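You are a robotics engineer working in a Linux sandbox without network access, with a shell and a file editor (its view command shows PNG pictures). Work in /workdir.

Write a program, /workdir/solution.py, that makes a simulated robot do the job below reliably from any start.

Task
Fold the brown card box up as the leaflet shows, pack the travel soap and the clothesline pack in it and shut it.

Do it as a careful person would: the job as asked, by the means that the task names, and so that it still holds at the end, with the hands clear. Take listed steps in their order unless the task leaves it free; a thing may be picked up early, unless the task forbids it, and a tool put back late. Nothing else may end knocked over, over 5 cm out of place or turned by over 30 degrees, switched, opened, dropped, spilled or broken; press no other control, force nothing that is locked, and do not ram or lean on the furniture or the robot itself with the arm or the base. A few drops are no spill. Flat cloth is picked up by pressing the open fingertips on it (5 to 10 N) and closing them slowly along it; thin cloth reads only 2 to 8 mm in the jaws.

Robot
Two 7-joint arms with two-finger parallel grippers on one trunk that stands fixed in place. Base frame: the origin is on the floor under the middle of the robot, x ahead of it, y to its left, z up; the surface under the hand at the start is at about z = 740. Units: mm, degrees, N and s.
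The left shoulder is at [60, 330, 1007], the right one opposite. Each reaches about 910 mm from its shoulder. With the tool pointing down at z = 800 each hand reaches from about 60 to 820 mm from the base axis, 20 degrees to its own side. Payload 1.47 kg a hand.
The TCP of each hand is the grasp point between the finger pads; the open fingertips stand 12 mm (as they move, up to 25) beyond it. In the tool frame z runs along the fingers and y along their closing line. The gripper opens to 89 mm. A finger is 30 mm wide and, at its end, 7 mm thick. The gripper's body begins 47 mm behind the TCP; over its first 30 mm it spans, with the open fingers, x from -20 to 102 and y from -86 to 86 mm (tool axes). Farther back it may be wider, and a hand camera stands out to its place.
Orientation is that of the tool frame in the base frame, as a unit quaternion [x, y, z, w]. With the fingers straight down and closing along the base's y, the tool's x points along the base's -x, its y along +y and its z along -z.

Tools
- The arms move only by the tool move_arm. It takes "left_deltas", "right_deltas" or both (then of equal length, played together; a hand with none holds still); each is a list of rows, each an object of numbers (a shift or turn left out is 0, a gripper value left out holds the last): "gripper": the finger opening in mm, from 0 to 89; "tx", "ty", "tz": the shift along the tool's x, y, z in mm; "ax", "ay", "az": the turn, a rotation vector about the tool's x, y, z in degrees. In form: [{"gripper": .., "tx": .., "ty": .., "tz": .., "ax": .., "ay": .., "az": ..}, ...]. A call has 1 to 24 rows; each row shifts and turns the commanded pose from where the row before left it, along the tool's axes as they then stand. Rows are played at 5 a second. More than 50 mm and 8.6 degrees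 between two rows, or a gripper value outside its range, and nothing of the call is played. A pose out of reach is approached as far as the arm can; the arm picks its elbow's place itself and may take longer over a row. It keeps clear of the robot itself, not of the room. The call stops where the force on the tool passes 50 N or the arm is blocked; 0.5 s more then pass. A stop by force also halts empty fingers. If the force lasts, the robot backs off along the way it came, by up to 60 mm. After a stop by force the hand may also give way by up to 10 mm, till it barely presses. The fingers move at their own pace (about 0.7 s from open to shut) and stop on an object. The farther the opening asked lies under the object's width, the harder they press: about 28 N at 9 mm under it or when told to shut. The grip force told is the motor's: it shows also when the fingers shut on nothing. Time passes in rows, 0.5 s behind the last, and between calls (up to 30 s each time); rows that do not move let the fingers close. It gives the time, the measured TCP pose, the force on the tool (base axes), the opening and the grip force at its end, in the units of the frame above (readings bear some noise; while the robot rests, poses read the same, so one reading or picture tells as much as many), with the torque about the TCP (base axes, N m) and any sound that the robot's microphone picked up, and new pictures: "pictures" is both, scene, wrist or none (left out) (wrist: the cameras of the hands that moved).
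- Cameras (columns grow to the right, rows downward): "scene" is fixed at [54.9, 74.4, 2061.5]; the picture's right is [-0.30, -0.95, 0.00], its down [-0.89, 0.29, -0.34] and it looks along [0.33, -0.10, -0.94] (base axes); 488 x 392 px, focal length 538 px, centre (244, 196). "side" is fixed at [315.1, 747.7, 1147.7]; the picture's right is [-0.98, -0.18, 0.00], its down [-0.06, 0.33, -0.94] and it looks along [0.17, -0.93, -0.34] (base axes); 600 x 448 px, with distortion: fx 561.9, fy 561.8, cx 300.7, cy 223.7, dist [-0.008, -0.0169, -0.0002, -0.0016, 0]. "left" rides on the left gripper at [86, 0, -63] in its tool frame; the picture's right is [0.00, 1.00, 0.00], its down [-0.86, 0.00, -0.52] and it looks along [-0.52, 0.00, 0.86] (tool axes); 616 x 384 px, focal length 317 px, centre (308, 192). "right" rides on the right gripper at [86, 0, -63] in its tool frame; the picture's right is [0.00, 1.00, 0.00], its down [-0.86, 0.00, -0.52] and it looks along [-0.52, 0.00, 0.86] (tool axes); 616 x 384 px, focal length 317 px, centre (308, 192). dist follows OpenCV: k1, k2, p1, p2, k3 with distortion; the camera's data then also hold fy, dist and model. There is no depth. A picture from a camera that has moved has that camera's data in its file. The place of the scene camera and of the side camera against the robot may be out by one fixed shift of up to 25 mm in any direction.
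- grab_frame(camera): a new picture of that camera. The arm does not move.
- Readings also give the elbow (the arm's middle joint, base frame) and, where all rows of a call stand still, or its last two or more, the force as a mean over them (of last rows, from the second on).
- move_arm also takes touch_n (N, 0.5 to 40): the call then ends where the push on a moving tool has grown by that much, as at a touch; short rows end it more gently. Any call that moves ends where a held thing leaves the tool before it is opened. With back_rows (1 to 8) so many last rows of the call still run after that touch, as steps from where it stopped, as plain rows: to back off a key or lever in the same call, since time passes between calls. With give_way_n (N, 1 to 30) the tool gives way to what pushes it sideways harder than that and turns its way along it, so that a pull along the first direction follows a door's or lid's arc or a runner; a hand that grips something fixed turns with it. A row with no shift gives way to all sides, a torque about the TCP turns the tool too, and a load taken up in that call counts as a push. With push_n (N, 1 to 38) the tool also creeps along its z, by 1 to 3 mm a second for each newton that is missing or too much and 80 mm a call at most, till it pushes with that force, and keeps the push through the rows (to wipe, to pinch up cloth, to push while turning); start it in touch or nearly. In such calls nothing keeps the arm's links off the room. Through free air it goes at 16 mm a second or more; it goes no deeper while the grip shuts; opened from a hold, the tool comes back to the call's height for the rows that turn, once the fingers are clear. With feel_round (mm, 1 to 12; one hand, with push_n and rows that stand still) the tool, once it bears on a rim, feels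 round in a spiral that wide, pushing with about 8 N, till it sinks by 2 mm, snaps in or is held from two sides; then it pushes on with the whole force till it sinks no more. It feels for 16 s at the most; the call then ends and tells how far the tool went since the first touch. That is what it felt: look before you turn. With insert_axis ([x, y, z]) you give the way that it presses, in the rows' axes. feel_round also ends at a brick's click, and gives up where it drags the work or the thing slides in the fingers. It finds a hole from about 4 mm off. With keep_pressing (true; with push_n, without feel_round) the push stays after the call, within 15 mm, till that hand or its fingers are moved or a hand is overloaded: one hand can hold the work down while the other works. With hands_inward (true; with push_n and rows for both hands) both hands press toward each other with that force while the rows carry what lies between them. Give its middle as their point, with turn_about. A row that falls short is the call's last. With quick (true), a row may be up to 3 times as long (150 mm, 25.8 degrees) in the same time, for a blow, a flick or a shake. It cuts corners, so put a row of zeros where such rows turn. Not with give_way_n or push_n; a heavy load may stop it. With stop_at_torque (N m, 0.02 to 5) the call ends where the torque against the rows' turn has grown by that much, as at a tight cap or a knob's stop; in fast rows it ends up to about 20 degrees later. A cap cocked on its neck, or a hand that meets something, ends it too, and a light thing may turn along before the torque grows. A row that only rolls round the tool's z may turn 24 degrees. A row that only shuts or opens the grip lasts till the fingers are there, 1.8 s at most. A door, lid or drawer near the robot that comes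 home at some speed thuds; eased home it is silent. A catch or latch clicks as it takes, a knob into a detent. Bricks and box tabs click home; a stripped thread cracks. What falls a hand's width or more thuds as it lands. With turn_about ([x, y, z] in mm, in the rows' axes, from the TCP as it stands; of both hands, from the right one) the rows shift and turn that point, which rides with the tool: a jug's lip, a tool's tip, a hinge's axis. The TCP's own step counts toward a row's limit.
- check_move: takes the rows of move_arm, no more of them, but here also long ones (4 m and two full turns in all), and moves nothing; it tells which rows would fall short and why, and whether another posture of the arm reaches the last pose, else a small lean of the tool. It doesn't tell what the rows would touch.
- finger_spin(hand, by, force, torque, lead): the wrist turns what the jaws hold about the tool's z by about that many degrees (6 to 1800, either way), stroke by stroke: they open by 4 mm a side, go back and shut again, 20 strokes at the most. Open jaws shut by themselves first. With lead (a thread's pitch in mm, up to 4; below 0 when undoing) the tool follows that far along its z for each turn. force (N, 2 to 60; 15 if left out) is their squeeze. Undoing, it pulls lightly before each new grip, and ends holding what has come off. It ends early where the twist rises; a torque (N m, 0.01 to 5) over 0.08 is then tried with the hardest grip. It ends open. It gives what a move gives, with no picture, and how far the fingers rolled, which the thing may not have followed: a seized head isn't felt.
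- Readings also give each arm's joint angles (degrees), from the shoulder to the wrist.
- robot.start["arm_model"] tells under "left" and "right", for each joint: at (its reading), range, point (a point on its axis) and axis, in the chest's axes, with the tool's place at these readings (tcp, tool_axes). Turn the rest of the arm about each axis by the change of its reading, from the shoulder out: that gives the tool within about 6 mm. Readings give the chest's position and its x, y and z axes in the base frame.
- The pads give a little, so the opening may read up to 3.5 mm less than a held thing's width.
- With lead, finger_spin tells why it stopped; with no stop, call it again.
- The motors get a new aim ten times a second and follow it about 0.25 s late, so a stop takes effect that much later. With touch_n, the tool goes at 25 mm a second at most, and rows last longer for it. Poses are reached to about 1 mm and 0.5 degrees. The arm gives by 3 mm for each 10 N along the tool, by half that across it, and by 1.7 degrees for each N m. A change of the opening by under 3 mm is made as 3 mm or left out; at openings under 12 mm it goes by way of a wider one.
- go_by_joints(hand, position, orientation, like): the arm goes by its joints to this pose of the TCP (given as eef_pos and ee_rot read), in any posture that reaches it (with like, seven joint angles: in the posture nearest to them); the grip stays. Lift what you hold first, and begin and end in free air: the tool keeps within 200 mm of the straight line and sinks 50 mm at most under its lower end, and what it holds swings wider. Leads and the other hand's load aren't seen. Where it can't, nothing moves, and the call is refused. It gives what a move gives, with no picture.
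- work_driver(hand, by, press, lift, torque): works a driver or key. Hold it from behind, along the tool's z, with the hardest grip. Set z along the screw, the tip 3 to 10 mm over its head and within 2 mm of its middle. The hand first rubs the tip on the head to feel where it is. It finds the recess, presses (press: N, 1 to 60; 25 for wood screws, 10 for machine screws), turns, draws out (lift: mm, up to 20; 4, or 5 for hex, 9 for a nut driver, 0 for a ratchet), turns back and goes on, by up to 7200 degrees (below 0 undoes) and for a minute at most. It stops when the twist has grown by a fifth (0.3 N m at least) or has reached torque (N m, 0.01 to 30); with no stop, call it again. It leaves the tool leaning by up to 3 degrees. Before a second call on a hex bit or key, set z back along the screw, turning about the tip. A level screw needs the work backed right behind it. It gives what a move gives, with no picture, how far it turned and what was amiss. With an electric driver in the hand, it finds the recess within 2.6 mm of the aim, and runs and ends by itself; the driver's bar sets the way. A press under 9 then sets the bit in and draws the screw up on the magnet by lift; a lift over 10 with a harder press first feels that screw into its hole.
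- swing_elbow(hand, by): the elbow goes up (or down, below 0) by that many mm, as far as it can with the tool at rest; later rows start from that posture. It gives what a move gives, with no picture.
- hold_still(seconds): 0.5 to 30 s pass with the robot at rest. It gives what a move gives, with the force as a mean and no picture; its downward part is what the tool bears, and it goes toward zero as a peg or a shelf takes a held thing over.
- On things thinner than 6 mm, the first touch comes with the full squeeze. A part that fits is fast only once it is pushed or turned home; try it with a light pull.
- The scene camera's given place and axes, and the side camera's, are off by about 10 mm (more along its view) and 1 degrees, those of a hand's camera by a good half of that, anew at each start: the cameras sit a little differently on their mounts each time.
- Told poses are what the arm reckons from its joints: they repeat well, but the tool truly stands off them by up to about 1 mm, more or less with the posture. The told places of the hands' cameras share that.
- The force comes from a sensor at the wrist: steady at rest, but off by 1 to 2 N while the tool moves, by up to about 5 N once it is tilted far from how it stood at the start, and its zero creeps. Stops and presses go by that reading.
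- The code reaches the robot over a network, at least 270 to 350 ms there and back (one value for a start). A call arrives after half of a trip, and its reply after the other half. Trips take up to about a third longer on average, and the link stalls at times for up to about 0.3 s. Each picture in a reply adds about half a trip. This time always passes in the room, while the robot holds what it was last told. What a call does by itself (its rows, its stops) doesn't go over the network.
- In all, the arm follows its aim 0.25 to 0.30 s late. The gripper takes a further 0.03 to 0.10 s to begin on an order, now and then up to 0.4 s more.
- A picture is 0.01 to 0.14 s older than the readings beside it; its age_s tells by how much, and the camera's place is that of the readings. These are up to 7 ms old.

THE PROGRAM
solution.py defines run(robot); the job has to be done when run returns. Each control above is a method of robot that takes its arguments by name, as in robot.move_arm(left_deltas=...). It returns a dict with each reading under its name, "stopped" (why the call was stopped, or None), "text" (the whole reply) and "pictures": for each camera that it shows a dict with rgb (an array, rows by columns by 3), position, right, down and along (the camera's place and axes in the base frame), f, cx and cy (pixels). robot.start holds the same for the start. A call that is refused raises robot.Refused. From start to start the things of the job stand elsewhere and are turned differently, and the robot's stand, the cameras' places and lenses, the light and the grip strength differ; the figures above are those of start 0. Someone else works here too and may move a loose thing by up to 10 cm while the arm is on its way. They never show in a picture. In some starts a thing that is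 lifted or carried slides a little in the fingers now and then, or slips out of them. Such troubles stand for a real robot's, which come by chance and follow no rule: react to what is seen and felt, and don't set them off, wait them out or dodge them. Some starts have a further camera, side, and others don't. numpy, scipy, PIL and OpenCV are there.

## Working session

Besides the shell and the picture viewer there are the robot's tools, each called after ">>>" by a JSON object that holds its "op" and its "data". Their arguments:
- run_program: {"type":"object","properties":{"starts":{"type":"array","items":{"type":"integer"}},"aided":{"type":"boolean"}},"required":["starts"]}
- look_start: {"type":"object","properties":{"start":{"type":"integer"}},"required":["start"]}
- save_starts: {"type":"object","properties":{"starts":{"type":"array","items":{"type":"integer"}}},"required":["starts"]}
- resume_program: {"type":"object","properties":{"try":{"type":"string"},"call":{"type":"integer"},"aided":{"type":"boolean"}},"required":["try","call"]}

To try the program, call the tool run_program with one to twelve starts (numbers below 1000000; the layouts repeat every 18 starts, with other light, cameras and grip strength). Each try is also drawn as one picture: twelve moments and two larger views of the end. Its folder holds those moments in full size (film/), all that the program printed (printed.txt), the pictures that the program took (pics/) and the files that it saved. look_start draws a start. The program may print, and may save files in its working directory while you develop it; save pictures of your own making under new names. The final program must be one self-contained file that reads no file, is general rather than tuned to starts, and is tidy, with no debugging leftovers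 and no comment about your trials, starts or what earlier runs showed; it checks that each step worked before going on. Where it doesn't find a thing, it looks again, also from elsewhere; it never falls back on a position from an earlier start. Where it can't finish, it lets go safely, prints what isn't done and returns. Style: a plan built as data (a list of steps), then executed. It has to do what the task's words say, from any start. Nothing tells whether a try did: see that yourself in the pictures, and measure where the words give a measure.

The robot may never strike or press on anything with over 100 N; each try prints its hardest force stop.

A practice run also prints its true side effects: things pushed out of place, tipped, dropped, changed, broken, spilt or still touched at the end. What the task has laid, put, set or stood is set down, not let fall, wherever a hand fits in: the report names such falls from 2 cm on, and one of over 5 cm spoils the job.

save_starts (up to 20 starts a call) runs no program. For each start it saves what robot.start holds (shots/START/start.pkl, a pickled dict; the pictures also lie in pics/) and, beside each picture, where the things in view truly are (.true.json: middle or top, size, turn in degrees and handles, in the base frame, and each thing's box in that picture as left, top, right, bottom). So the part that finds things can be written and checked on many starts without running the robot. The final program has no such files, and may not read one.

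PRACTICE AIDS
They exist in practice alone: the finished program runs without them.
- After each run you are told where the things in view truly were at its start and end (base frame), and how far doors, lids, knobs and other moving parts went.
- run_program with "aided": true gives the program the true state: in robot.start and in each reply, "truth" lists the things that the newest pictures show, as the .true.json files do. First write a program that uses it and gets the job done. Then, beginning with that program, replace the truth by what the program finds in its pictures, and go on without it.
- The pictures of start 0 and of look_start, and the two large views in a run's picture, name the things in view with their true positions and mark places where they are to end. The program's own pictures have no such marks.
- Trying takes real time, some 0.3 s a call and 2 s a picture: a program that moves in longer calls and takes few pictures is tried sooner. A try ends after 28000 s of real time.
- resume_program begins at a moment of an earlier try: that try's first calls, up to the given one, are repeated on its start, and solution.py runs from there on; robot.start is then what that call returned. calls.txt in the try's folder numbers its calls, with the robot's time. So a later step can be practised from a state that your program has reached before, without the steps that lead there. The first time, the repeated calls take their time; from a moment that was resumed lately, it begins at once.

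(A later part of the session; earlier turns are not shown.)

```bash
cd /workdir && cat dev/motion.py dev/box.py
```

```text
"""Folds the card box as its leaflet shows, packs the soap and the clothesline in it and shuts it."""
import re
from collections import namedtuple
from contextlib import suppress

import cv2
import numpy as np
from scipy import ndimage
from scipy.optimize import least_squares
from scipy.spatial import ConvexHull
from scipy.spatial.transform import Rotation

# ---------------------------------------------------------------- geometry


def vec(*a):
    return np.array(a, float)


def unit(v):
    return np.asarray(v, float) / np.linalg.norm(v)


def sin(deg):
    return np.sin(np.radians(deg))


def cos(deg):
    return np.cos(np.radians(deg))


def atan(y, x):
    return np.degrees(np.arctan2(y, x))


def wrap(deg, period=360):
    return (deg + period / 2) % period - period / 2


def turn(rotvec):
    return Rotation.from_rotvec(rotvec, degrees=True).as_matrix()


def rotvec(R):
    return Rotation.from_matrix(R).as_rotvec(degrees=True)


X, Y, Z = np.eye(3)


def aim(fingers, camera):
    """Tool axes with the fingers along one direction and the camera towards another."""
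    z = unit(fingers)
    x = unit(camera - z * (camera @ z))
    return np.column_stack([x, np.cross(z, x), z])


def lean(towards, deg):
    """Direction of fingers that point down from a hand leaning towards a side."""
    return -towards * sin(deg) - Z * cos(deg)


class Frame:
    """A place on the table: origin and turn about the vertical."""

    def __init__(self, origin, yaw):
        self.origin, self.yaw, self.axes = np.array(origin, float), float(yaw), turn(Z * yaw)

    def world(self, p):
        return self.origin + np.asarray(p, float) @ self.axes.T

    def local(self, p):
        return (np.asarray(p, float) - self.origin) @ self.axes

    def moved(self, x, y, yaw):
        return Frame(self.world((x, y, 0)), self.yaw + yaw)

    def near(self, other, mm, deg):
        return np.linalg.norm(self.origin - other.origin) < mm and abs(wrap(self.yaw - other.yaw)) < deg


class Failed(Exception):
    """A step did not work."""


class Slipped(Failed):
    """What was between a hand's fingers has left them, in a certain row of a move."""

    def __init__(self, side, row=0):
        super().__init__(f"the {side} hand lost its hold")
        self.side, self.row = side, row


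# ---------------------------------------------------------------- the arms

FINGER_WIDTH, TIP_THICK, TIP_LENGTH, FINGER_THICK = 30.0, 7.0, 10.5, 13.0
WIDE_OPEN, ROWS_A_CALL = 89.0, 24


def fingertips(opening=0.0):
    """The point between the fingertips in the tool frame; the linkage moves it as the jaws open."""
    return vec(0, 0, np.sqrt(55 ** 2 - (opening / 2 - 9) ** 2) - 29.9)


class Arm:
    """One arm. Places are those of a point on the tool, in a frame on the table."""

    def __init__(self, rig, side):
        self.rig, self.side, self.sign = rig, side, 1 if side == "left" else -1
        self.shoulder = rig.start["chest position"] + vec(*rig.start["arm_model"][side]["point"][0]) @ rig.start["chest axes"]
        self.frame, self.point = Frame((0, 0, 0), 0), fingertips()
        self.zero, self.preload = np.zeros(3), None
        self.sync()

    def read(self, name):
        return np.array(self.rig.state[f"{self.side}_{name}"])

    def pose(self):
        return self.read("eef_pos"), Rotation.from_quat(self.read("ee_rot")).as_matrix()

    def sync(self):
        self.p, self.R = self.pose()

    def use(self, frame, point=None):
        self.frame, self.point = frame, fingertips() if point is None else point

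    def at(self):
        p, R = self.pose()
        return self.frame.local(p + R @ self.point)

    def aimed(self):
        return self.frame.local(self.p + self.R @ self.point)

    def axes(self):
        return self.frame.axes.T @ self.R

    def tare(self):
        self.zero = self.read("wrist_force")

    def force(self):
        """The force on the tool since the last tare."""
        return (self.read("wrist_force") - self.zero) @ self.frame.axes

    def homewards(self, place):
        """The level way from a place to the shoulder."""
        return (self.frame.local(self.shoulder) - place) * (1, 1, 0)

    def wrist(self, p, R):
        """How far the wrist is rolled in a pose; its stop lies where the camera points back at the shoulder."""
        x, y, _ = (p - self.shoulder) * (1, 1, 0) @ R
        return atan(y, x)

    def rows(self, place, axes, grip, step, fast_turn=8.0):
        """Rows from the commanded pose to the next one; the wrist rolls the way its stop allows."""
        R0, p0 = self.R, self.p + self.R @ self.point
        R1, p1 = R0 if axes is None else self.frame.axes @ axes, self.frame.world(place)
        normal = np.cross(R0[:, 2], R1[:, 2])
        swing = normal * atan(np.linalg.norm(normal), R0[:, 2] @ R1[:, 2]) / max(np.linalg.norm(normal), 1e-9)
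        rest = (turn(swing) @ R0).T @ R1
        roll = atan(rest[1, 0], rest[0, 0])

        def pose(part):
            R = turn(swing * part) @ R0 @ turn(Z * roll * part)
            return p0 + (p1 - p0) * part - R @ self.point, R

        if abs(roll) > 30:
            course = [self.sign * self.read("joint angles")[6], *(self.wrist(*pose(part)) for part in np.linspace(0, 1, 9))]
            end = np.unwrap(course, period=360)[-1]
            if abs(end) > 190:
                roll += 360 * np.sign(end)
        count = int(np.ceil(max(np.linalg.norm(p1 - p0) / step, np.hypot(np.linalg.norm(swing), roll) / fast_turn, 1)))
        rows = []
        for i in range(1, count + 1):
            p, R = pose(i / count)
            values = np.r_[self.R.T @ (p - self.p), rotvec(self.R.T @ R)]
            rows.append(dict(zip(("tx", "ty", "tz", "ax", "ay", "az"), map(float, values))))
            if grip is not None:
                rows[-1]["gripper"] = float(grip)
            self.p, self.R = p, R
        return rows

    def play(self, rows, **options):
        """Plays rows; tells whether a touch that was asked for ended them."""
        for i in range(0, len(rows), ROWS_A_CALL):
            reply = self.rig.do("move_arm", **{f"{self.side}_deltas": rows[i:i + ROWS_A_CALL]}, **options)
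            if reply["stopped"] or "out of reach" in reply["text"]:
                short = np.linalg.norm(self.pose()[0] - self.p)
                self.sync()
                if reply["stopped"] and "as was asked" in reply["stopped"]:
                    return True
                if reply["stopped"] and "left the tool" in reply["stopped"]:
                    row, side = re.search(r"row (\d+) \((left|right)|$", reply["stopped"]).groups()
                    raise Slipped(side or self.side, i + int(row or 0))
                if reply["stopped"] or short > 6:
                    raise Failed(f"the {self.side} arm fell short: {reply['stopped'] or 'out of reach'}")
        return False

    def route(self, way, step, grip=None):
        """Rows through a list of (place, tool axes or None) or (place, tool axes or None, opening)."""
        return [row for place, axes, *opening in way for row in self.rows(place, axes, opening[0] if opening else grip, step)]

    def follow(self, way, step=40.0, grip=None, **options):
        """Follows waypoints; goes on where only the other hand's hold has ended the move."""
        legs = [self.route([point], step, grip) for point in way]
        try:
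            return self.play(sum(legs, []), **options)
        except Slipped as slip:
            if slip.side == self.side:
                raise
            return self.follow(way[np.searchsorted(np.cumsum([len(leg) for leg in legs]), slip.row):], step, grip, **options)

    def insist(self, way, step):
        """Follows waypoints one by one, also where card that the jaws brush past counts as lost."""
        for point in way:
            for _ in range(4):
                try:
                    self.follow([point], step)
                    break
                except Slipped:
                    continue

    def go(self, place, axes=None, **options):
        return self.follow([(place, axes)], **options)

    def shift(self, by, **options):
        return self.go(self.aimed() + by, **options)

    def grip(self, opening):
        self.play([{"gripper": float(opening)}])

    def way_up(self, height):
        """Straight up past the card; higher up the arm reaches less far, so a far hand then comes nearer."""
        self.sync()
        here = self.aimed()
        home = self.homewards(here)
        nearer = unit(home) * max(np.linalg.norm(home) - 660, 0)
        return [(here * (1, 1, 0) + Z * z + nearer * np.clip(z / 100 - 1, 0, 1), None)
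                for z in sorted({min(height, 100), height}) if z > here[2] + 5]

    def over(self, place, axes, height, grip=None):
        """Goes up to a clear height and across to stand above a place."""
        self.follow(self.way_up(height), step=20)
        self.go(vec(place[0], place[1], max(height, place[2])), axes, grip=grip)

    def travel(self, place, axes, height, grip=None):
        """Goes over a place and feels its way down to it."""
        self.over(place, axes, height, grip)
        self.tare()
        if self.aimed()[2] > place[2] + 1 and self.go(place, step=10, touch_n=6):
            raise Failed(f"the {self.side} hand met something on its way down")

    def settle(self, place, tries=2, within=0.8, only=(1, 1, 1)):
        """Corrects the command till the tool, loaded or not, stands at a place."""
        for _ in range(tries):
            miss = (place - self.at()) * only
            if np.linalg.norm(miss) < within:
                break
            self.shift(miss * min(1, 10 / np.linalg.norm(miss)), step=4)

    def give(self, force):
        """How far a fingertip gives way to a force; a push towards the shoulder also lowers it."""
        out = -unit(self.homewards(self.at()))
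        return 0.52 * force + 0.12 * out * (force @ out) + 0.3 * (out * force[2] + Z * (force @ out))

    def bear(self, force, by=0.0):
        """Moves a fingertip that is in touch, and sets the force on it."""
        self.shift(by - self.give(force - self.force()), step=5)

    def press(self, newtons, shift=(0, 0, 0), rows=5):
        """Presses straight down, and goes on pressing while the other hand works; tells whether the press holds."""
        step = dict(zip(("tx", "ty", "tz"), map(float, self.R.T @ self.frame.axes @ shift / rows)))
        reply = self.rig.do("move_arm", **{f"{self.side}_deltas": [step] * rows + [{}] * 2}, push_n=float(newtons),
                            keep_pressing=True, insert_axis=[float(v) for v in -self.R[2]])
        self.preload = np.zeros(3) if reply["stopped"] else vec(*shift) + (0 if self.preload is None else self.preload)
        self.sync()
        return not reply["stopped"]

    def ease(self):
        """Takes a press back the way it was built up, so that nothing is dragged."""
        self.sync()
        free = self.aimed() - self.preload + Z * self.force()[2] * 0.65
        self.follow([(free, None), (free + Z * 15, None)], step=6)
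        self.preload = None
        self.sync()


class Rig:
    """The robot, its latest readings and the clicks heard so far."""

    def __init__(self, robot):
        self.robot, self.start, self.state, self.clicks = robot, robot.start, robot.start, 0
        self.left, self.right = self.arms = Arm(self, "left"), Arm(self, "right")

    def do(self, call, **arguments):
        try:
            reply = getattr(self.robot, call)(**arguments)
        except self.robot.Refused as refusal:
            self.left.sync()
            self.right.sync()
            raise Failed(f"the robot refused a call: {refusal}") from refusal
        self.clicks += sum(line.count("click") for line in reply["text"].splitlines() if line.startswith("heard"))
        if "left_eef_pos" in reply:
            self.state = reply
        return reply

    def together(self, ways, step=40.0, grip=None, **options):
        """Both hands go through their waypoints at once."""
        both = [arm.route(way, step, grip) for arm, way in zip(self.arms, ways)]
        count = max(map(len, both))
        left, right = (rows + [{}] * (count - len(rows)) for rows in both)
        for i in range(0, count, ROWS_A_CALL):
            reply = self.do("move_arm", left_deltas=left[i:i + ROWS_A_CALL], right_deltas=right[i:i + ROWS_A_CALL], **options)
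            if reply["stopped"] or "out of reach" in reply["text"]:
                self.left.sync()
                self.right.sync()
                raise Failed(f"the arms fell short: {reply['stopped'] or 'out of reach'}")


# ---------------------------------------------------------------- the box
# Box frame: origin on the table under the middle of the floor, y towards the lid, z up.

TABLE, CARD = 740.0, 3.0
HALF_X, HALF_Y, SIDE, EAR_Y, SLOT_Y = 81.5, 86.5, 58.0, 83.3, -79.7
FRONT = (57.9, 6.8, 56.8)                   # front wall, wall top, inner wall
BACK, LID, FLAP, WING_X, WING = 58.3, 163.0, 49.5, 77.0, 49.5
LID_Y, FLAP_Y = HALF_Y + BACK, HALF_Y + BACK + LID
HANDS = {1: "right", -1: "left"}


class Crease:
    """A level crease, and the panels beyond it as they turn up."""

    def __init__(self, at, out, lengths):
        self.at, self.out, self.lengths = vec(*at, CARD / 2), out, np.atleast_1d(lengths)

    def ray(self, angle):
        return self.out * cos(angle) + Z * sin(angle)

    def edge(self, angles, short=0.0):
        """The last panel's edge, or a place short of it, with the creases at these angles."""
        totals = np.cumsum(angles)
        return self.at + sum(n * self.ray(a) for n, a in zip(self.lengths, totals)) - short * self.ray(totals[-1])

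    def back(self, angles, short):
        """A place on the last panel's outer face."""
        return self.edge(angles, short) + CARD / 2 * self.ray(np.sum(angles) - 90)
```

```bash
cd /workdir && cat dev/moves.py
```

```text
# ---------------------------------------------------------------- moves on the card

HOLD = 30.0                     # newtons with which one hand holds the card down
WALL_GRIP = vec(0, -83, 40)     # where the left hand takes the rolled front wall
PINCH = vec(-48, -83, 23)       # where it keeps that wall together while the right hand presses it home
FRONT_CREASE = Crease((0, -HALF_Y), -Y, FRONT)
LID_CREASE = Crease((0, HALF_Y), Y, (BACK, LID))


def sprung(angle):
    """The angle at which a crease comes to rest after it has been bent so far."""
    return max(0.57 * (angle - 13.5), 0)


def drag(rig, box, goal, spots):
    """Both hands, standing above their spots, press on the flat card and slide it over the table."""
    shift, yaw = box.local(goal.origin), wrap(goal.yaw - box.yaw)
    count = int(np.ceil(max(np.linalg.norm(shift) / 8, abs(yaw) / 2, 1)))
    for arm, (spot, camera) in zip(rig.arms, spots):
        arm.use(box)
        arm.travel(vec(*spot, 14), aim(-Z, camera), 90, grip=0)
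    rig.together([[(vec(*spot, CARD - 1), None)] for spot, _ in spots], step=4)
    parts = np.r_[0, 0, 0, np.linspace(0, 1, count + 1), 1, 1]
    rig.together([[(turn(Z * yaw * part) @ vec(*spot, CARD - 1) + shift * part, turn(Z * yaw * part) @ aim(-Z, camera))
                   for part in parts] for spot, camera in spots], step=np.inf, push_n=14.0)
    rig.together([arm.way_up(25) for arm in rig.arms], step=6)


def hold_down(arm, box, spot, side, tilt):
    """Sets the shut fingers on the card, the hand leaning to one side, and presses."""
    arm.use(box, fingertips() + X * 12)
    arm.travel(vec(*spot, 14), aim(lean(side, tilt), side), 85, grip=0)
    arm.tare()
    arm.go(vec(*spot, 0), step=4)
    arm.press(14)
    brace(arm, np.zeros(3))


def brace(arm, against):
    """Presses hard, and sideways against a push that is to come; an arm that gives way too far presses less."""
    hold = HOLD
    for _ in range(6):
        force = arm.force()
        miss = against + force * (1, 1, 0)
        if force[2] > hold - 6 and np.linalg.norm(miss) < 3:
            return
        if not arm.press(hold, (0.45 * miss - arm.give(Z * (hold - force[2]))) * (1, 1, 0)):
            hold -= 3
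    if arm.force()[2] < HOLD / 2:
        raise Failed("the card is not held down")


def flank(out, camera):
    """The lower edge of the shut fingers' flank that faces the box."""
    return fingertips() + Y * np.sign(-out @ aim(-Z, camera)[:, 1]) * TIP_THICK


def stroke(arm, crease, camera, push, upto=57):
    """Pushes a finger's flank against a flat panel's edge and takes the edge up by friction.

    Gives the last angle at which the edge was felt."""
    out, edge = crease.out, crease.edge([0])
    foot = edge * (1, 1, 0)
    arm.follow([(foot + out * 16 + Z * max(arm.aimed()[2], 8), aim(lean(out, -3), camera)), (foot + out * 12 + Z * 8, None)], step=20)
    arm.tare()
    arm.bear(Z * 5, foot + out * 10 - arm.at())
    for _ in range(4):
        if abs(arm.force()[2] - 5) < 2.5:
            break
        arm.bear(Z * 5)
    arm.bear(Z * 6 + out * 6, out * ((foot - arm.at()) @ out))
    for _ in range(5):
        if np.linalg.norm(arm.force() - Z * 4 - out * push) < 2.5:
            break
        arm.bear(Z * 4 + out * push)
    slack, felt = arm.at() - edge, 0.0
    for _ in range(15):
        chord, force = arm.at() - slack - crease.at, arm.force()
        angle, radius = atan(chord[2], chord @ out), np.hypot(chord[2], chord @ out)
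        if force @ out < 1.5:
            break
        felt = angle
        if angle > upto - 6:
            break
        ahead = min(angle + 6 + angle / 3, upto)
        lift = max(-force @ crease.ray(angle + 90), 0)
        arm.bear(push * crease.ray(ahead) - lift * crease.ray(ahead + 90), radius * (crease.ray(ahead) - crease.ray(angle)))
    return felt


def get_under(arm, crease, camera, push, flat):
    """Sets a finger down before a panel's edge; a flat panel is first bent till that edge stays clear of the table."""
    clear = (crease.edge([0]) + crease.out * 16) * (1, 1, 0)
    arm.use(arm.frame, flank(crease.out, camera))
    arm.travel(clear + Z * (25 if flat else 4), aim(-Z, camera), 100, grip=0)
    if not flat:
        return sprung(57)
    for _ in range(4):
        felt = stroke(arm, crease, camera, push)
        if felt > 40:
            arm.follow([(clear + Z * arm.aimed()[2], aim(-Z, camera)), (clear + Z * 4, None)], step=20)
            return sprung(felt)
    raise Failed("a panel could not be lifted off the table")


def scoop(arm, crease, steps):
    """The fingertip's way for taking a raised edge on with the thick of the finger: (shape, force) for each step."""
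    below = crease.out * (FINGER_THICK - TIP_THICK) - Z * (crease.edge(steps[0][0])[2] - 4)
    return [(crease.edge(shape) + below - arm.give(crease.out * force), None) for shape, force in steps]


def fold_panel(arm, crease, camera, slide, over, seconds, tilt, flat):
    """Folds a panel so far over that it springs back to where it is wanted."""
    rest = get_under(arm, crease, camera, 13, flat)
    way = scoop(arm, crease, [([rest], 6), ([rest + 10], 6), ([47], 5), ([60], 4)])
    way += [(crease.back([a], np.interp(a, [75, 125], [18, 7])) + slide * (a > 80),
             aim(lean(crease.out, np.interp(a, [80, 110], [0, tilt])), camera)) for a in np.linspace(75, over, 8)]
    arm.follow(way, step=8)
    arm.settle(way[-1][0], tries=1)
    arm.rig.do("hold_still", seconds=seconds)
    way = [crease.back([a], np.interp(a, [95, 125], [4.5, 7])) + slide for a in np.linspace(over, 90, 9)[1:]]
    arm.follow([(place, None) for place in way + [way[-1] + crease.out * 32]], step=7)


def fold_ear(arm, sx, sy, over):
    """Sweeps an ear of a standing side round its upright crease."""
    hinge = vec(sx * HALF_X, sy * EAR_Y, 0)

    def place(angle, gap=0.0):
        along, normal = vec(-sx * sin(angle), sy * cos(angle), 0), vec(sx * cos(angle), sy * sin(angle), 0)
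        corner = vec(sx * FINGER_THICK * np.clip((90 - angle) / 12, -1, 1), sy * FINGER_WIDTH / 2 * np.clip(angle / 12, 0, 1), 0)
        reach = np.interp(angle, [0, 12, 78, 102, 130], [38, 34, 50, 32, 44])
        return hinge + along * reach + normal * (CARD / 2 + gap) + corner + Z * np.interp(angle, [70, 110], [20, 10])

    arm.travel(place(0, 38), aim(lean(Y * sy, 12), Y * sy), 90, grip=0)
    arm.follow([(place(a), None) for a in np.linspace(0, over, 16)], step=8)
    arm.rig.do("hold_still", seconds=5)
    arm.follow([(place(a) * (1, 1, 0) + Z * 10, None) for a in np.linspace(over, 65, 10)[1:]], step=10)


def seat_ear(arm, sx, sy):
    """Presses a folded ear down on the floor, which draws its side upright."""
    above = vec(sx * 52, sy * (EAR_Y + 2), 80)
    arm.over(above, aim(-Z, Y * sy), 80, grip=0)
    arm.go(vec(sx * 48, above[1], 57), step=5)
    arm.go(above, step=5)


def straddle(arm, shape, reach, gap, push):
    """Waypoint of the tool's centre with the open jaws across the front wall.

    One fingertip bears on the inner wall, so far beyond its crease; the other stands off the front wall by the gap."""
    slope = sum(shape)
    pad = FRONT_CREASE.back(shape, FRONT[2] - reach) - Y * np.interp(slope, [170, 190], [TIP_THICK, 0])
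    opening = max(pad[1] + HALF_Y + CARD / 2 + gap, 0)
    return pad + X * PINCH[0] - Y * opening / 2 - arm.give(FRONT_CREASE.ray(slope - 90) * push) + fingertips(opening), None, opening


def roll_front(arm, flat):
    """Takes the front wall up, turns the inner wall over the ears and ends with the two pinched together."""
    rest = get_under(arm, Crease((0, -HALF_Y - FRONT[0]), -Y, sum(FRONT[1:])), -X, 9, flat)
    way = scoop(arm, FRONT_CREASE, [((0, 0, rest), 2), ((4, 10, 32), 4), ((14, 13, 38), 4), ((35, 13, 40), 3)])
    way += [(FRONT_CREASE.back(shape, short) - Y * off, None)
            for shape, short, off in (((55, 12, 40), 18, 3), ((72, 12, 40), 16, 0), ((90, 14, 40), 14, 0))]
    arm.follow(way, step=8)
    arm.use(arm.frame, np.zeros(3))
    here, (place, _, opening) = arm.aimed(), straddle(arm, (90, 14, 40), 42, 14, 0)
    arm.follow([(here + (place - here) * part, None, opening * part) for part in np.linspace(0.25, 1, 7)])
    arm.insist([straddle(arm, shape, reach, gap, 3) for shape, reach, gap in (
        ((90, 25, 45), 41, 14), ((90, 35, 55), 41, 14), ((90, 45, 65), 42, 8),
        ((90, 55, 72), 45, 2), ((90, 65, 75), 49, 1), ((90, 70, 78), 51, 0))], step=6)
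    with suppress(Failed):                  # the wall may jolt the other hand as it snaps in
        arm.insist([(vec(PINCH[0], -HALF_Y - CARD / 2 + opening / 2, z) + fingertips(opening), None, opening)
                    for opening, z in ((30, 16), (24, 17), (18, 19), (13, 22))], step=6)
    arm.insist([(PINCH + fingertips(9) - Z * down, None, 9) for down in (0, 7)], step=4)


def press_top(rig):
    """The right hand presses the wall top down till the inner wall's tabs click into their slots; gives the height reached."""
    arm, top, behind, upright = rig.right, vec(58, -82, 70), vec(58, 110, 90), aim(-Z, -Y)
    arm.use(arm.frame)
    arm.over(behind, None, 90, grip=0)
    arm.use(arm.frame, flank(-X, -Y))
    arm.go(behind, upright)
    arm.travel(top, aim(lean(X, 20), -Y), 85)
    arm.tare()
    arm.go(top - Z * 6, step=4)
    for force in (6, 12, 18, 24, 30, 34):
        if not rig.clicks:
            arm.bear(Z * force)
    height = arm.at()[2]
    arm.follow([(top + Z * 15, None), (behind, upright)], step=15)
    return height


def take_wall(arm, box, place, squeeze):
    arm.use(box)
    arm.travel(place, aim(-Z, -X), 90, grip=34)
    arm.grip(squeeze)
    if not 6 < arm.read("width") < 13:
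        raise Failed("the front wall is not between the fingers")


def leave_wall(arm):
    arm.grip(34)
    arm.sync()
    arm.shift(Z * 60, step=10)


def raise_back(rig, box, end):
    """Tips the box by its front wall to get a finger under the lid's end, and swings the back wall upright."""
    left, right = rig.arms
    crease, pivot, tip = Crease((0, HALF_Y), Y, end - HALF_Y - 24), vec(0, -HALF_Y, 0), turn(X * 11)
    right.use(box, fingertips() + X * FINGER_WIDTH / 2)
    right.travel(vec(0, 385, 30), aim(lean(Y, 55), -Y), 100, grip=0)
    left.go(pivot + tip @ (WALL_GRIP - pivot), tip @ aim(-Z, -X), step=4)
    right.go(vec(0, end - 21, 30), step=12)
    left.go(WALL_GRIP, aim(-Z, -X), step=4)
    angles = np.r_[np.linspace(10, 100, 10), np.linspace(90, 20, 8)]
    right.follow([(crease.back([a], 0), None) for a in angles] + [(vec(0, 390, 75), None)], step=25)


def lay_lid(arm, box):
    """Presses the raised lid down on the table."""
    crease = Crease((0, HALF_Y), Y, 140)
    arm.use(box, fingertips() - X * FINGER_WIDTH / 2)
    arm.over(crease.edge([55]), aim(-Z, -Y), 220, grip=0)
    arm.go(crease.edge([55]), step=20)
    arm.follow([(crease.edge([a]) + Z * CARD / 2, None) for a in (45, 35, 25, 15, 5, 0, 10, 25, 40)], step=10)


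def corner_hold(gap, back=0.0, opening=70.0):
    """Waypoint of the tool's centre with one fingertip behind the back wall and one on the lid, so many degrees open."""
    rear = vec(0, HALF_Y + CARD / 2 + back, np.interp(gap, [22, 35], [50, 64]))
    front = min((LID_CREASE.back((90, 90 - gap), LID - d) for d in np.arange(30, 100, 0.25)),
                key=lambda p: abs(np.linalg.norm(p - rear) - opening - TIP_THICK / 2))
    across = unit(front - rear)
    axes = aim(lean(Y, atan(across[2], -across[1])), -X)
    return rear + across * opening / 2 - axes @ fingertips(opening), axes, opening


def swing_lid(arm, box):
    """Swings the lid over from behind till its wings have entered the box and the flap hangs before the front wall."""
    arm.use(box)
    arm.travel(vec(0, 370, 45), aim(lean(Y, 65), -X), 150, grip=0)
    shapes = ((25, 0), (40, 5), (55, 8), (70, 10), (85, 12), (90, 20), (90, 30), (90, 40), (90, 50))
    arm.follow([(vec(0, 260, 45), None)] + [
        (LID_CREASE.back(shape, 40) + LID_CREASE.ray(sum(shape) - 90) * 5, aim(lean(Y, np.interp(sum(shape), [45, 140], [65, 28])), -X))
        for shape in shapes], step=12)
    arm.use(box, np.zeros(3))
    here, (place, axes, opening) = arm.aimed(), corner_hold(35, 8)
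    arm.follow([(here + (place - here) * part, axes, opening * part) for part in np.linspace(0.125, 1, 8)])
    arm.insist([corner_hold(gap, back) for gap, back in ((30, 8), (25, 6), (22, 4), (22, 0))], step=4)


def tuck_flap(left, right):
    """The left hand bends the flap in over the front wall while the right one lowers the lid."""
    left.follow([(vec(0, -120, 55), None), (vec(0, -118, 67), aim(lean(-Y, 12), -Y))], step=10)
    left.go(vec(0, -72, 67), step=4)
    right.insist([corner_hold(gap) for gap in (18, 14, 11)], step=3)
    left.follow([(vec(0, -100, 70), None), (vec(0, -110, 110), None)], step=6)
    right.insist([corner_hold(gap) for gap in (7, 4)], step=3)
    right.insist([(right.aimed() + by, None) for by in (vec(0, 6, 6), vec(0, 20, 40))], step=6)


def press_lid(arm, box):
    """Presses the lid's front level with the walls; tells whether it went there freely."""
    level = vec(0, -58, CARD + BACK - 0.5)
    arm.use(box)
    arm.over(level, aim(-Z, -X), 110, grip=0)
    arm.tare()
    arm.go(level, step=5, touch_n=10)
    height = arm.at()[2]
    arm.shift(Z * 25, step=5)
    return height < level[2] + 3
```

```bash
cd /workdir && cat dev/job.py
```

```text
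# ---------------------------------------------------------------- the job

Goods = namedtuple("Goods", "size hues chroma spot front")      # spot: its place in the box; front: how far forward it may lie
GOODS = {"travel soap": Goods(size=(80, 50, 17), hues=(103, 170), chroma=0.14, spot=(0, 41), front=7),
         "clothesline pack": Goods(size=(90, 45, 17), hues=(70, 98), chroma=0.42, spot=(0, -25), front=-65)}
DRAG_SPOTS = (((0, -175), -Y), ((0, 170), Y))
FRONT_HOLD = ("right", (0, 40), 20)
TRIES = 4


class Job:
    """What is known of the box, and the steps that work on it. Each step looks at what it has done."""

    def __init__(self, robot):
        self.rig = Rig(robot)
        self.left, self.right = self.rig.arms
        self.eyes = Eyes(self.rig)
        self.box, self.goal, self.table, self.goods, self.angles = None, None, None, {}, dict(FLAT)
        self.tries = 0

    # ------------------------------------------------------------ looking

    def both_look(self, frame, places, cameras):
        for arm in self.rig.arms:
            arm.use(frame, np.zeros(3))
            arm.sync()
        self.rig.together([[(vec(*arm.aimed()[:2], max(place[2], arm.aimed()[2])), None), (vec(*place), aim(-Z, camera))]
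                           for arm, place, camera in zip(self.rig.arms, places, cameras)], grip=WIDE_OPEN)
        return [self.eyes.take(arm) for arm in self.rig.arms]

    def look(self, arm, frame, place, camera):
        """Takes a picture from above a place; a far one is seen with the hand leaning towards its shoulder."""
        arm.use(frame, np.zeros(3))
        home = arm.homewards(place)
        fingers = lean(unit(home), max(np.linalg.norm(home) - 630, 0) / 6)
        place = vec(*place[:2], 0) - fingers * place[2]
        arm.over(place, aim(fingers, camera), place[2], grip=WIDE_OPEN)
        return self.eyes.take(arm)

    def observe(self, arm, place, camera, *shapes):
        """Measures the box's place and the creases named in the shapes it may have; looks again from elsewhere if need be."""
        for shift in ((0, 0, 0), (40, 0, 50), (-40, 0, 100)):
            view = self.look(arm, self.box, vec(*place) + shift, camera)
            fits = (fit_box(view, self.box, {**self.angles, **shape}, list(shape)) for shape in shapes or [{}])
            found = max(filter(None, fits), key=Sighting.score, default=None)
            if found:
                self.box, self.angles = found.box, found.angles
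                return
        raise Failed("the box is not seen")

    def known(self, *names):
        return {name: self.angles[name] for name in names}

    def park(self, arm):
        """Takes a hand out of the other one's way."""
        side = -Y * arm.sign
        arm.use(self.box, np.zeros(3))
        arm.over(vec(0, -190, 220) if arm is self.left else vec(0, 330, 240), aim(-Z, side), 220)

    def expect(self, name, low, high):
        if not low <= self.angles[name] <= high:
            raise Failed(f"the {name} stands at {self.angles[name]:.0f} degrees")

    # ------------------------------------------------------------ the flat card

    def survey(self):
        base, views, aside = Frame((0, 0, TABLE), 0), [], 40 * self.tries
        for x, z, cameras in ((330, 380, (-X, 0.35 * Y - X)), (590, 330, (X, X))):
            views += self.both_look(base, ((x, 40 + aside, z), (x, aside - 300, z)), cameras)
        self.box = self.eyes.calibrate(views, find_card(views), 3)
        self.table = Table(views)
        self.goods = {name: next(filter(None, (find_goods(view, goods) for view in views)), None) for name, goods in GOODS.items()}

    def see_card(self):
        views = self.both_look(self.box, [(*spot, 240) for spot, _ in DRAG_SPOTS], [camera for _, camera in DRAG_SPOTS])
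        found = fit_box(views[1], self.box, self.angles, []) or fit_box(views[0], self.box, self.angles, [])
        if not found:
            raise Failed("the card is not seen")
        self.box = found.box
        return views

    def slide_card(self):
        """Brings the card to a free place that both hands reach."""
        if self.tries and self.angles == FLAT:
            self.survey()
        self.goal = self.table.room(vec(460, -150), (-185, 180), (-250, 380))
        self.see_card()
        for _ in range(4):
            if self.box.near(self.goal, 12, 3.5):
                return
            drag(self.rig, self.box, self.goal, DRAG_SPOTS)
            self.box = self.goal
            self.see_card()
        if not self.box.near(self.goal, 20, 6):
            raise Failed("the card does not follow the hands")

    def calibrate(self):
        views = self.see_card()
        for camera in (unit(X + 0.6 * Y), -X):
            views += self.both_look(self.box, [camera * 35 + (0, y, 270) for y in (-150, 190)], (camera, camera))
        self.box = self.eyes.calibrate(views, self.box, len(views) - 1)

    def hold(self, side, spot, tilt):
        """One hand holds the card down for the other one."""
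        holder, worker = self.rig.arms if side == "left" else self.rig.arms[::-1]
        towards = -Y * holder.sign
        self.release()
        self.park(worker)
        self.observe(holder, (0, min(spot[1], 70), 200), towards)
        if not self.box.near(self.goal, 35, 9):
            self.bring_back()
            raise Failed("the box had been moved")
        before = self.box
        hold_down(holder, self.box, spot, towards, tilt)
        if spot[1] > LID_Y:
            self.angles["back wall"] = 0.0
        self.observe_beside(holder)
        if not self.box.near(before, 8, 4):
            raise Failed("the box was moved")

    def release(self):
        for arm in self.rig.arms:
            if arm.preload is not None:
                arm.ease()

    def bring_back(self):
        if self.angles["front wall"] < 45:
            self.slide_card()
        else:
            self.take_box()
            leave_wall(self.left)

    def observe_beside(self, holder, *shapes):
        worker = self.right if holder is self.left else self.left
        self.observe(worker, (0, holder.at()[1] + 100 * holder.sign, 200), Y * holder.sign, *shapes)
        worker.use(self.box)

    # ------------------------------------------------------------ folding

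    def crease(self, name, crease, camera, slide, over, more, seconds, tilt, low, high):
        """Folds a panel over so that it comes to rest between two angles; each further try goes a little farther."""
        if self.tries:
            self.observe_beside(self.left, self.known(name))
        if self.angles[name] < low:
            brace(self.left, crease.out * 5)
            self.right.use(self.box)
            fold_panel(self.right, crease, camera, slide, over + more * self.tries, seconds, tilt, self.angles[name] < 20)
            self.observe_beside(self.left, {name: low + 6})
        self.expect(name, low, high)

    def fold_side(self, sx):
        self.angles.update({f"{HANDS[sx]} {word} ear": -12.0 for word in ("back", "front")})    # the flat walls push them outwards
        self.crease(f"{HANDS[sx]} side", Crease((sx * HALF_X, -22), X * sx, SIDE), Y, Y * 67, 148, 0, 20, 0, 80, 95)

    def fold_wing(self, sx):
        self.crease(f"{HANDS[sx]} wing", Crease((sx * WING_X, 226), X * sx, WING), Y, Y * 52, 159, 4, 5, 8 - 7 * sx, 89, 105)

    def fold_flap(self):
        self.crease("flap", Crease((0, FLAP_Y), Y, FLAP), -X, 0, 112, 4, 1, 15, 52, 85)

    def fold_ear(self, sx, sy):
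        holder, worker = self.rig.arms[::sy]
        name, side = f"{HANDS[sx]} {'back' if sy > 0 else 'front'} ear", f"{HANDS[sx]} side"
        if self.tries:
            self.observe_beside(holder, self.known(name, side))
        worker.use(self.box)
        if self.angles[name] < 76:
            fold_ear(worker, sx, sy, 159 + 4 * self.tries)
        seat_ear(worker, sx, sy)
        self.observe_beside(holder, {name: 87, side: 87})
        self.expect(name, 76, 95)
        self.expect(side, 82, 95)

    def roll_front(self):
        """Rolls the front wall in with the left hand, which keeps it pinched while the right one presses its tabs home."""
        names = ("front wall", "wall top", "inner wall")
        if self.tries:
            self.observe(self.left, (0, -150, 220), -Y, *(dict(zip(names, shape)) for shape in ((0, 10, 5), (50, 30, 70), (90, 85, 95))))
        if self.angles["front wall"] > 80:
            take_wall(self.left, self.box, PINCH, 9)
        else:
            if self.right.preload is None:
                self.hold(*FRONT_HOLD)
            brace(self.right, -Y * 5)
            self.left.use(self.box)
            roll_front(self.left, self.angles["front wall"] + self.angles["wall top"] < 15)
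        self.release()
        self.right.use(self.box)
        if press_top(self.rig) > CARD + FRONT[0] + 1 and not self.rig.clicks:
            raise Failed("the tabs have not clicked home")
        leave_wall(self.left)
        self.angles.update(dict.fromkeys((*names, "left side", "right side", "left front ear", "right front ear"), 90.0))
        self.park(self.right)
        self.observe(self.left, (0, -150, 220), -Y, self.known("front wall"))
        self.expect("front wall", 85, 95)

    def take_box(self):
        """The left hand takes the box by its front wall and sets it where both hands reach the lid."""
        self.release()
        self.park(self.right)
        self.observe(self.left, (0, -30, 200), -Y, self.known("back wall"))
        take_wall(self.left, self.box, WALL_GRIP, 2)
        self.box = self.goal = self.table.room(vec(450, -20), (-168, 180), (-100, 380))
        self.left.use(self.box)
        self.left.go(WALL_GRIP, aim(-Z, -X), step=10)

    def raise_back(self, end):
        self.take_box()
        raise_back(self.rig, self.box, end)
        self.observe(self.right, (0, 260, 290), Y, {"back wall": 27})
        self.expect("back wall", 15, 60)
        if end > FLAP_Y:
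            lay_lid(self.right, self.box)
            self.observe(self.right, (0, 260, 290), Y, {"back wall": 2})
            self.expect("back wall", -3, 10)
        leave_wall(self.left)

    # ------------------------------------------------------------ packing and shutting

    def find(self, name, height):
        """Looks for a pack where it was last seen, then around that place."""
        last = self.goods[name] or self.box
        for x, y, z in ((0, 0, height), (0, 40, 300), (0, 200, 330), (0, -120, 330)):
            view = self.look(self.left, Frame((*last.origin[:2], TABLE), 0), vec(x, y, z), Y)
            seen = {other: find_goods(view, goods) for other, goods in GOODS.items()}
            self.goods.update({other: place for other, place in seen.items() if place})
            if seen[name]:
                return seen[name]
        raise Failed(f"the {name} is not seen")

    def packed(self, name):
        x, y, _ = self.box.local(corners(self.goods[name], GOODS[name])).T
        return np.abs(x).max() < 68 and GOODS[name].front < y.min() and y.max() < 73

    def crowded(self, name):
        """Tells whether another pack lies where a finger would come down beside this one."""
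        fingers = self.goods[name].world([(x, y * (GOODS[name].size[1] / 2 + 15), 0) for x in (-15, 0, 15) for y in (-1, 1)])
        return any(np.all(np.abs(place.local(fingers)) < vec(*GOODS[other].size) / 2 + 1, 1).any()
                   for other, place in self.goods.items() if place and other != name)

    def pack(self, name):
        arm, goods = self.left, GOODS[name]
        self.find(name, 200)
        if self.packed(name):
            return
        thing = self.find(name, 110)
        lengthwise = self.crowded(name) and goods.size[0] < WIDE_OPEN - 6
        width = goods.size[0 if lengthwise else 1]
        camera = Y if lengthwise else X
        axes = aim(-Z, camera * np.sign(thing.axes @ camera @ (1, 1, 0)))
        arm.use(thing, fingertips(width))
        arm.travel(Z * 10, axes, 80, grip=min(width + 14, WIDE_OPEN))
        arm.grip(width - 4)
        try:
            self.check_hold(width)
            arm.shift(Z * 70, step=15)
            self.check_hold(width)
            self.observe(self.right, (0, 230, 290), Y, self.known("back wall"))
            self.set_down(self.box, vec(*goods.spot, CARD + 4), aim(-Z, -camera), width)
        except Failed:
            if self.holds(width):
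                self.set_down(thing, Z * 7, axes, width)
            raise
        self.goods[name] = self.box.moved(*goods.spot, 0)
        self.find(name, 200)
        if not self.packed(name):
            raise Failed(f"the {name} does not lie in its place in the box")

    def holds(self, width):
        return abs(self.left.read("width") - width + 1) < 2.5 and self.left.read("grasp_force") > 3

    def check_hold(self, width):
        if not self.holds(width):
            raise Slipped("left")

    def set_down(self, frame, place, axes, width):
        arm = self.left
        arm.use(frame, fingertips(width))
        arm.travel(place + Z * 15, axes, 80)
        self.check_hold(width)
        arm.go(place, step=4, touch_n=3)
        arm.grip(width + 7)
        arm.shift(Z * 80, step=15)

    def shut(self):
        self.park(self.right)
        self.observe(self.left, (0, -30, 220), -Y, self.known("back wall", *["lid"][:self.tries]))
        self.left.use(self.box, fingertips(50) - X * FINGER_WIDTH / 2)
        self.left.travel(vec(0, -110, 50), aim(lean(-Y, 35), -Y), 110, grip=50)
        self.left.go(vec(0, -89, 50), step=6)
        swing_lid(self.right, self.box)
        tuck_flap(self.left, self.right)
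        self.park(self.right)
        if not press_lid(self.left, self.box):
            raise Failed("the flap has not entered the box")
        self.angles.update(dict.fromkeys(("back wall", "flap", "left wing", "right wing", "left back ear", "right back ear"), 89.0))
        self.observe(self.left, (0, -110, 160), -Y, {"lid": 91})
        self.expect("lid", 87, 97)
        self.park(self.left)

    # ------------------------------------------------------------ after a failure

    def back_off(self, keep_hold):
        """Lets go of the work and lifts the hands; a hand that holds the card down may stay."""
        for arm in self.rig.arms:
            if arm.preload is not None:
                if keep_hold:
                    continue
                arm.ease()
            arm.use(Frame((0, 0, TABLE), 0))
            arm.sync()
            with suppress(Failed):
                if arm.read("width") > 4:
                    arm.insist([(arm.aimed(), None, np.clip(arm.read("width") + 10, 30, WIDE_OPEN))], step=8)
                arm.insist(arm.way_up(150), step=8)


Step = namedtuple("Step", "text action arguments", defaults=[()])


def build_plan():
    """The leaflet's steps in their order, then the packing and the shutting."""
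    sides = (1, -1)
    return [
        Step("find the card, the goods and the free table", Job.survey),
        Step("slide the card into reach of both hands", Job.slide_card),
        Step("measure the cameras' mounts on the card", Job.calibrate),
        Step("hold the floor down with the left hand", Job.hold, ("left", (0, -30), 25)),
        *(Step(f"fold the {HANDS[sx]} side up", Job.fold_side, (sx,)) for sx in sides),
        *(Step(f"fold the {HANDS[sx]} back ear in", Job.fold_ear, (sx, 1)) for sx in sides[::-1]),
        Step("hold the floor down with the right hand", Job.hold, FRONT_HOLD),
        *(Step(f"fold the {HANDS[sx]} front ear in", Job.fold_ear, (sx, -1)) for sx in sides[::-1]),
        Step("roll the front wall over the ears and press its tabs home", Job.roll_front),
        Step("fold the back wall up", Job.raise_back, (FLAP_Y + FLAP,)),
        Step("hold the lid down with the left hand", Job.hold, ("left", (0, 217), 25)),
        *(Step(f"fold the lid's {HANDS[sx]} wing", Job.fold_wing, (sx,)) for sx in sides),
        Step("fold the lid's flap", Job.fold_flap),
        Step("raise the back wall and the lid", Job.raise_back, (FLAP_Y,)),
        *(Step(f"pack the {name}", Job.pack, (name,)) for name in GOODS),
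        *(Step(f"see that the {name} still lies in the box", Job.pack, (name,)) for name in list(GOODS)[:-1]),
        Step("shut the lid", Job.shut),
    ]


def attempt(job, step):
    """Carries a step out, again after a failure; tells whether it worked."""
    for job.tries in range(TRIES):
        try:
            step.action(job, *step.arguments)
            return True
        except Failed as failure:
            print(f"{step.text}: {failure}")
        try:
            job.back_off(keep_hold=job.tries < TRIES - 1)
        except Failed as failure:
            print(f"backing off: {failure}")
    return False


def run(robot):
    job, plan = Job(robot), build_plan()
    for done, step in enumerate(plan):
        if not attempt(job, step):
            print("Not done:", "; ".join(step.text for step in plan[done:]))
            return
    print("The box is folded, packed and shut.")
```

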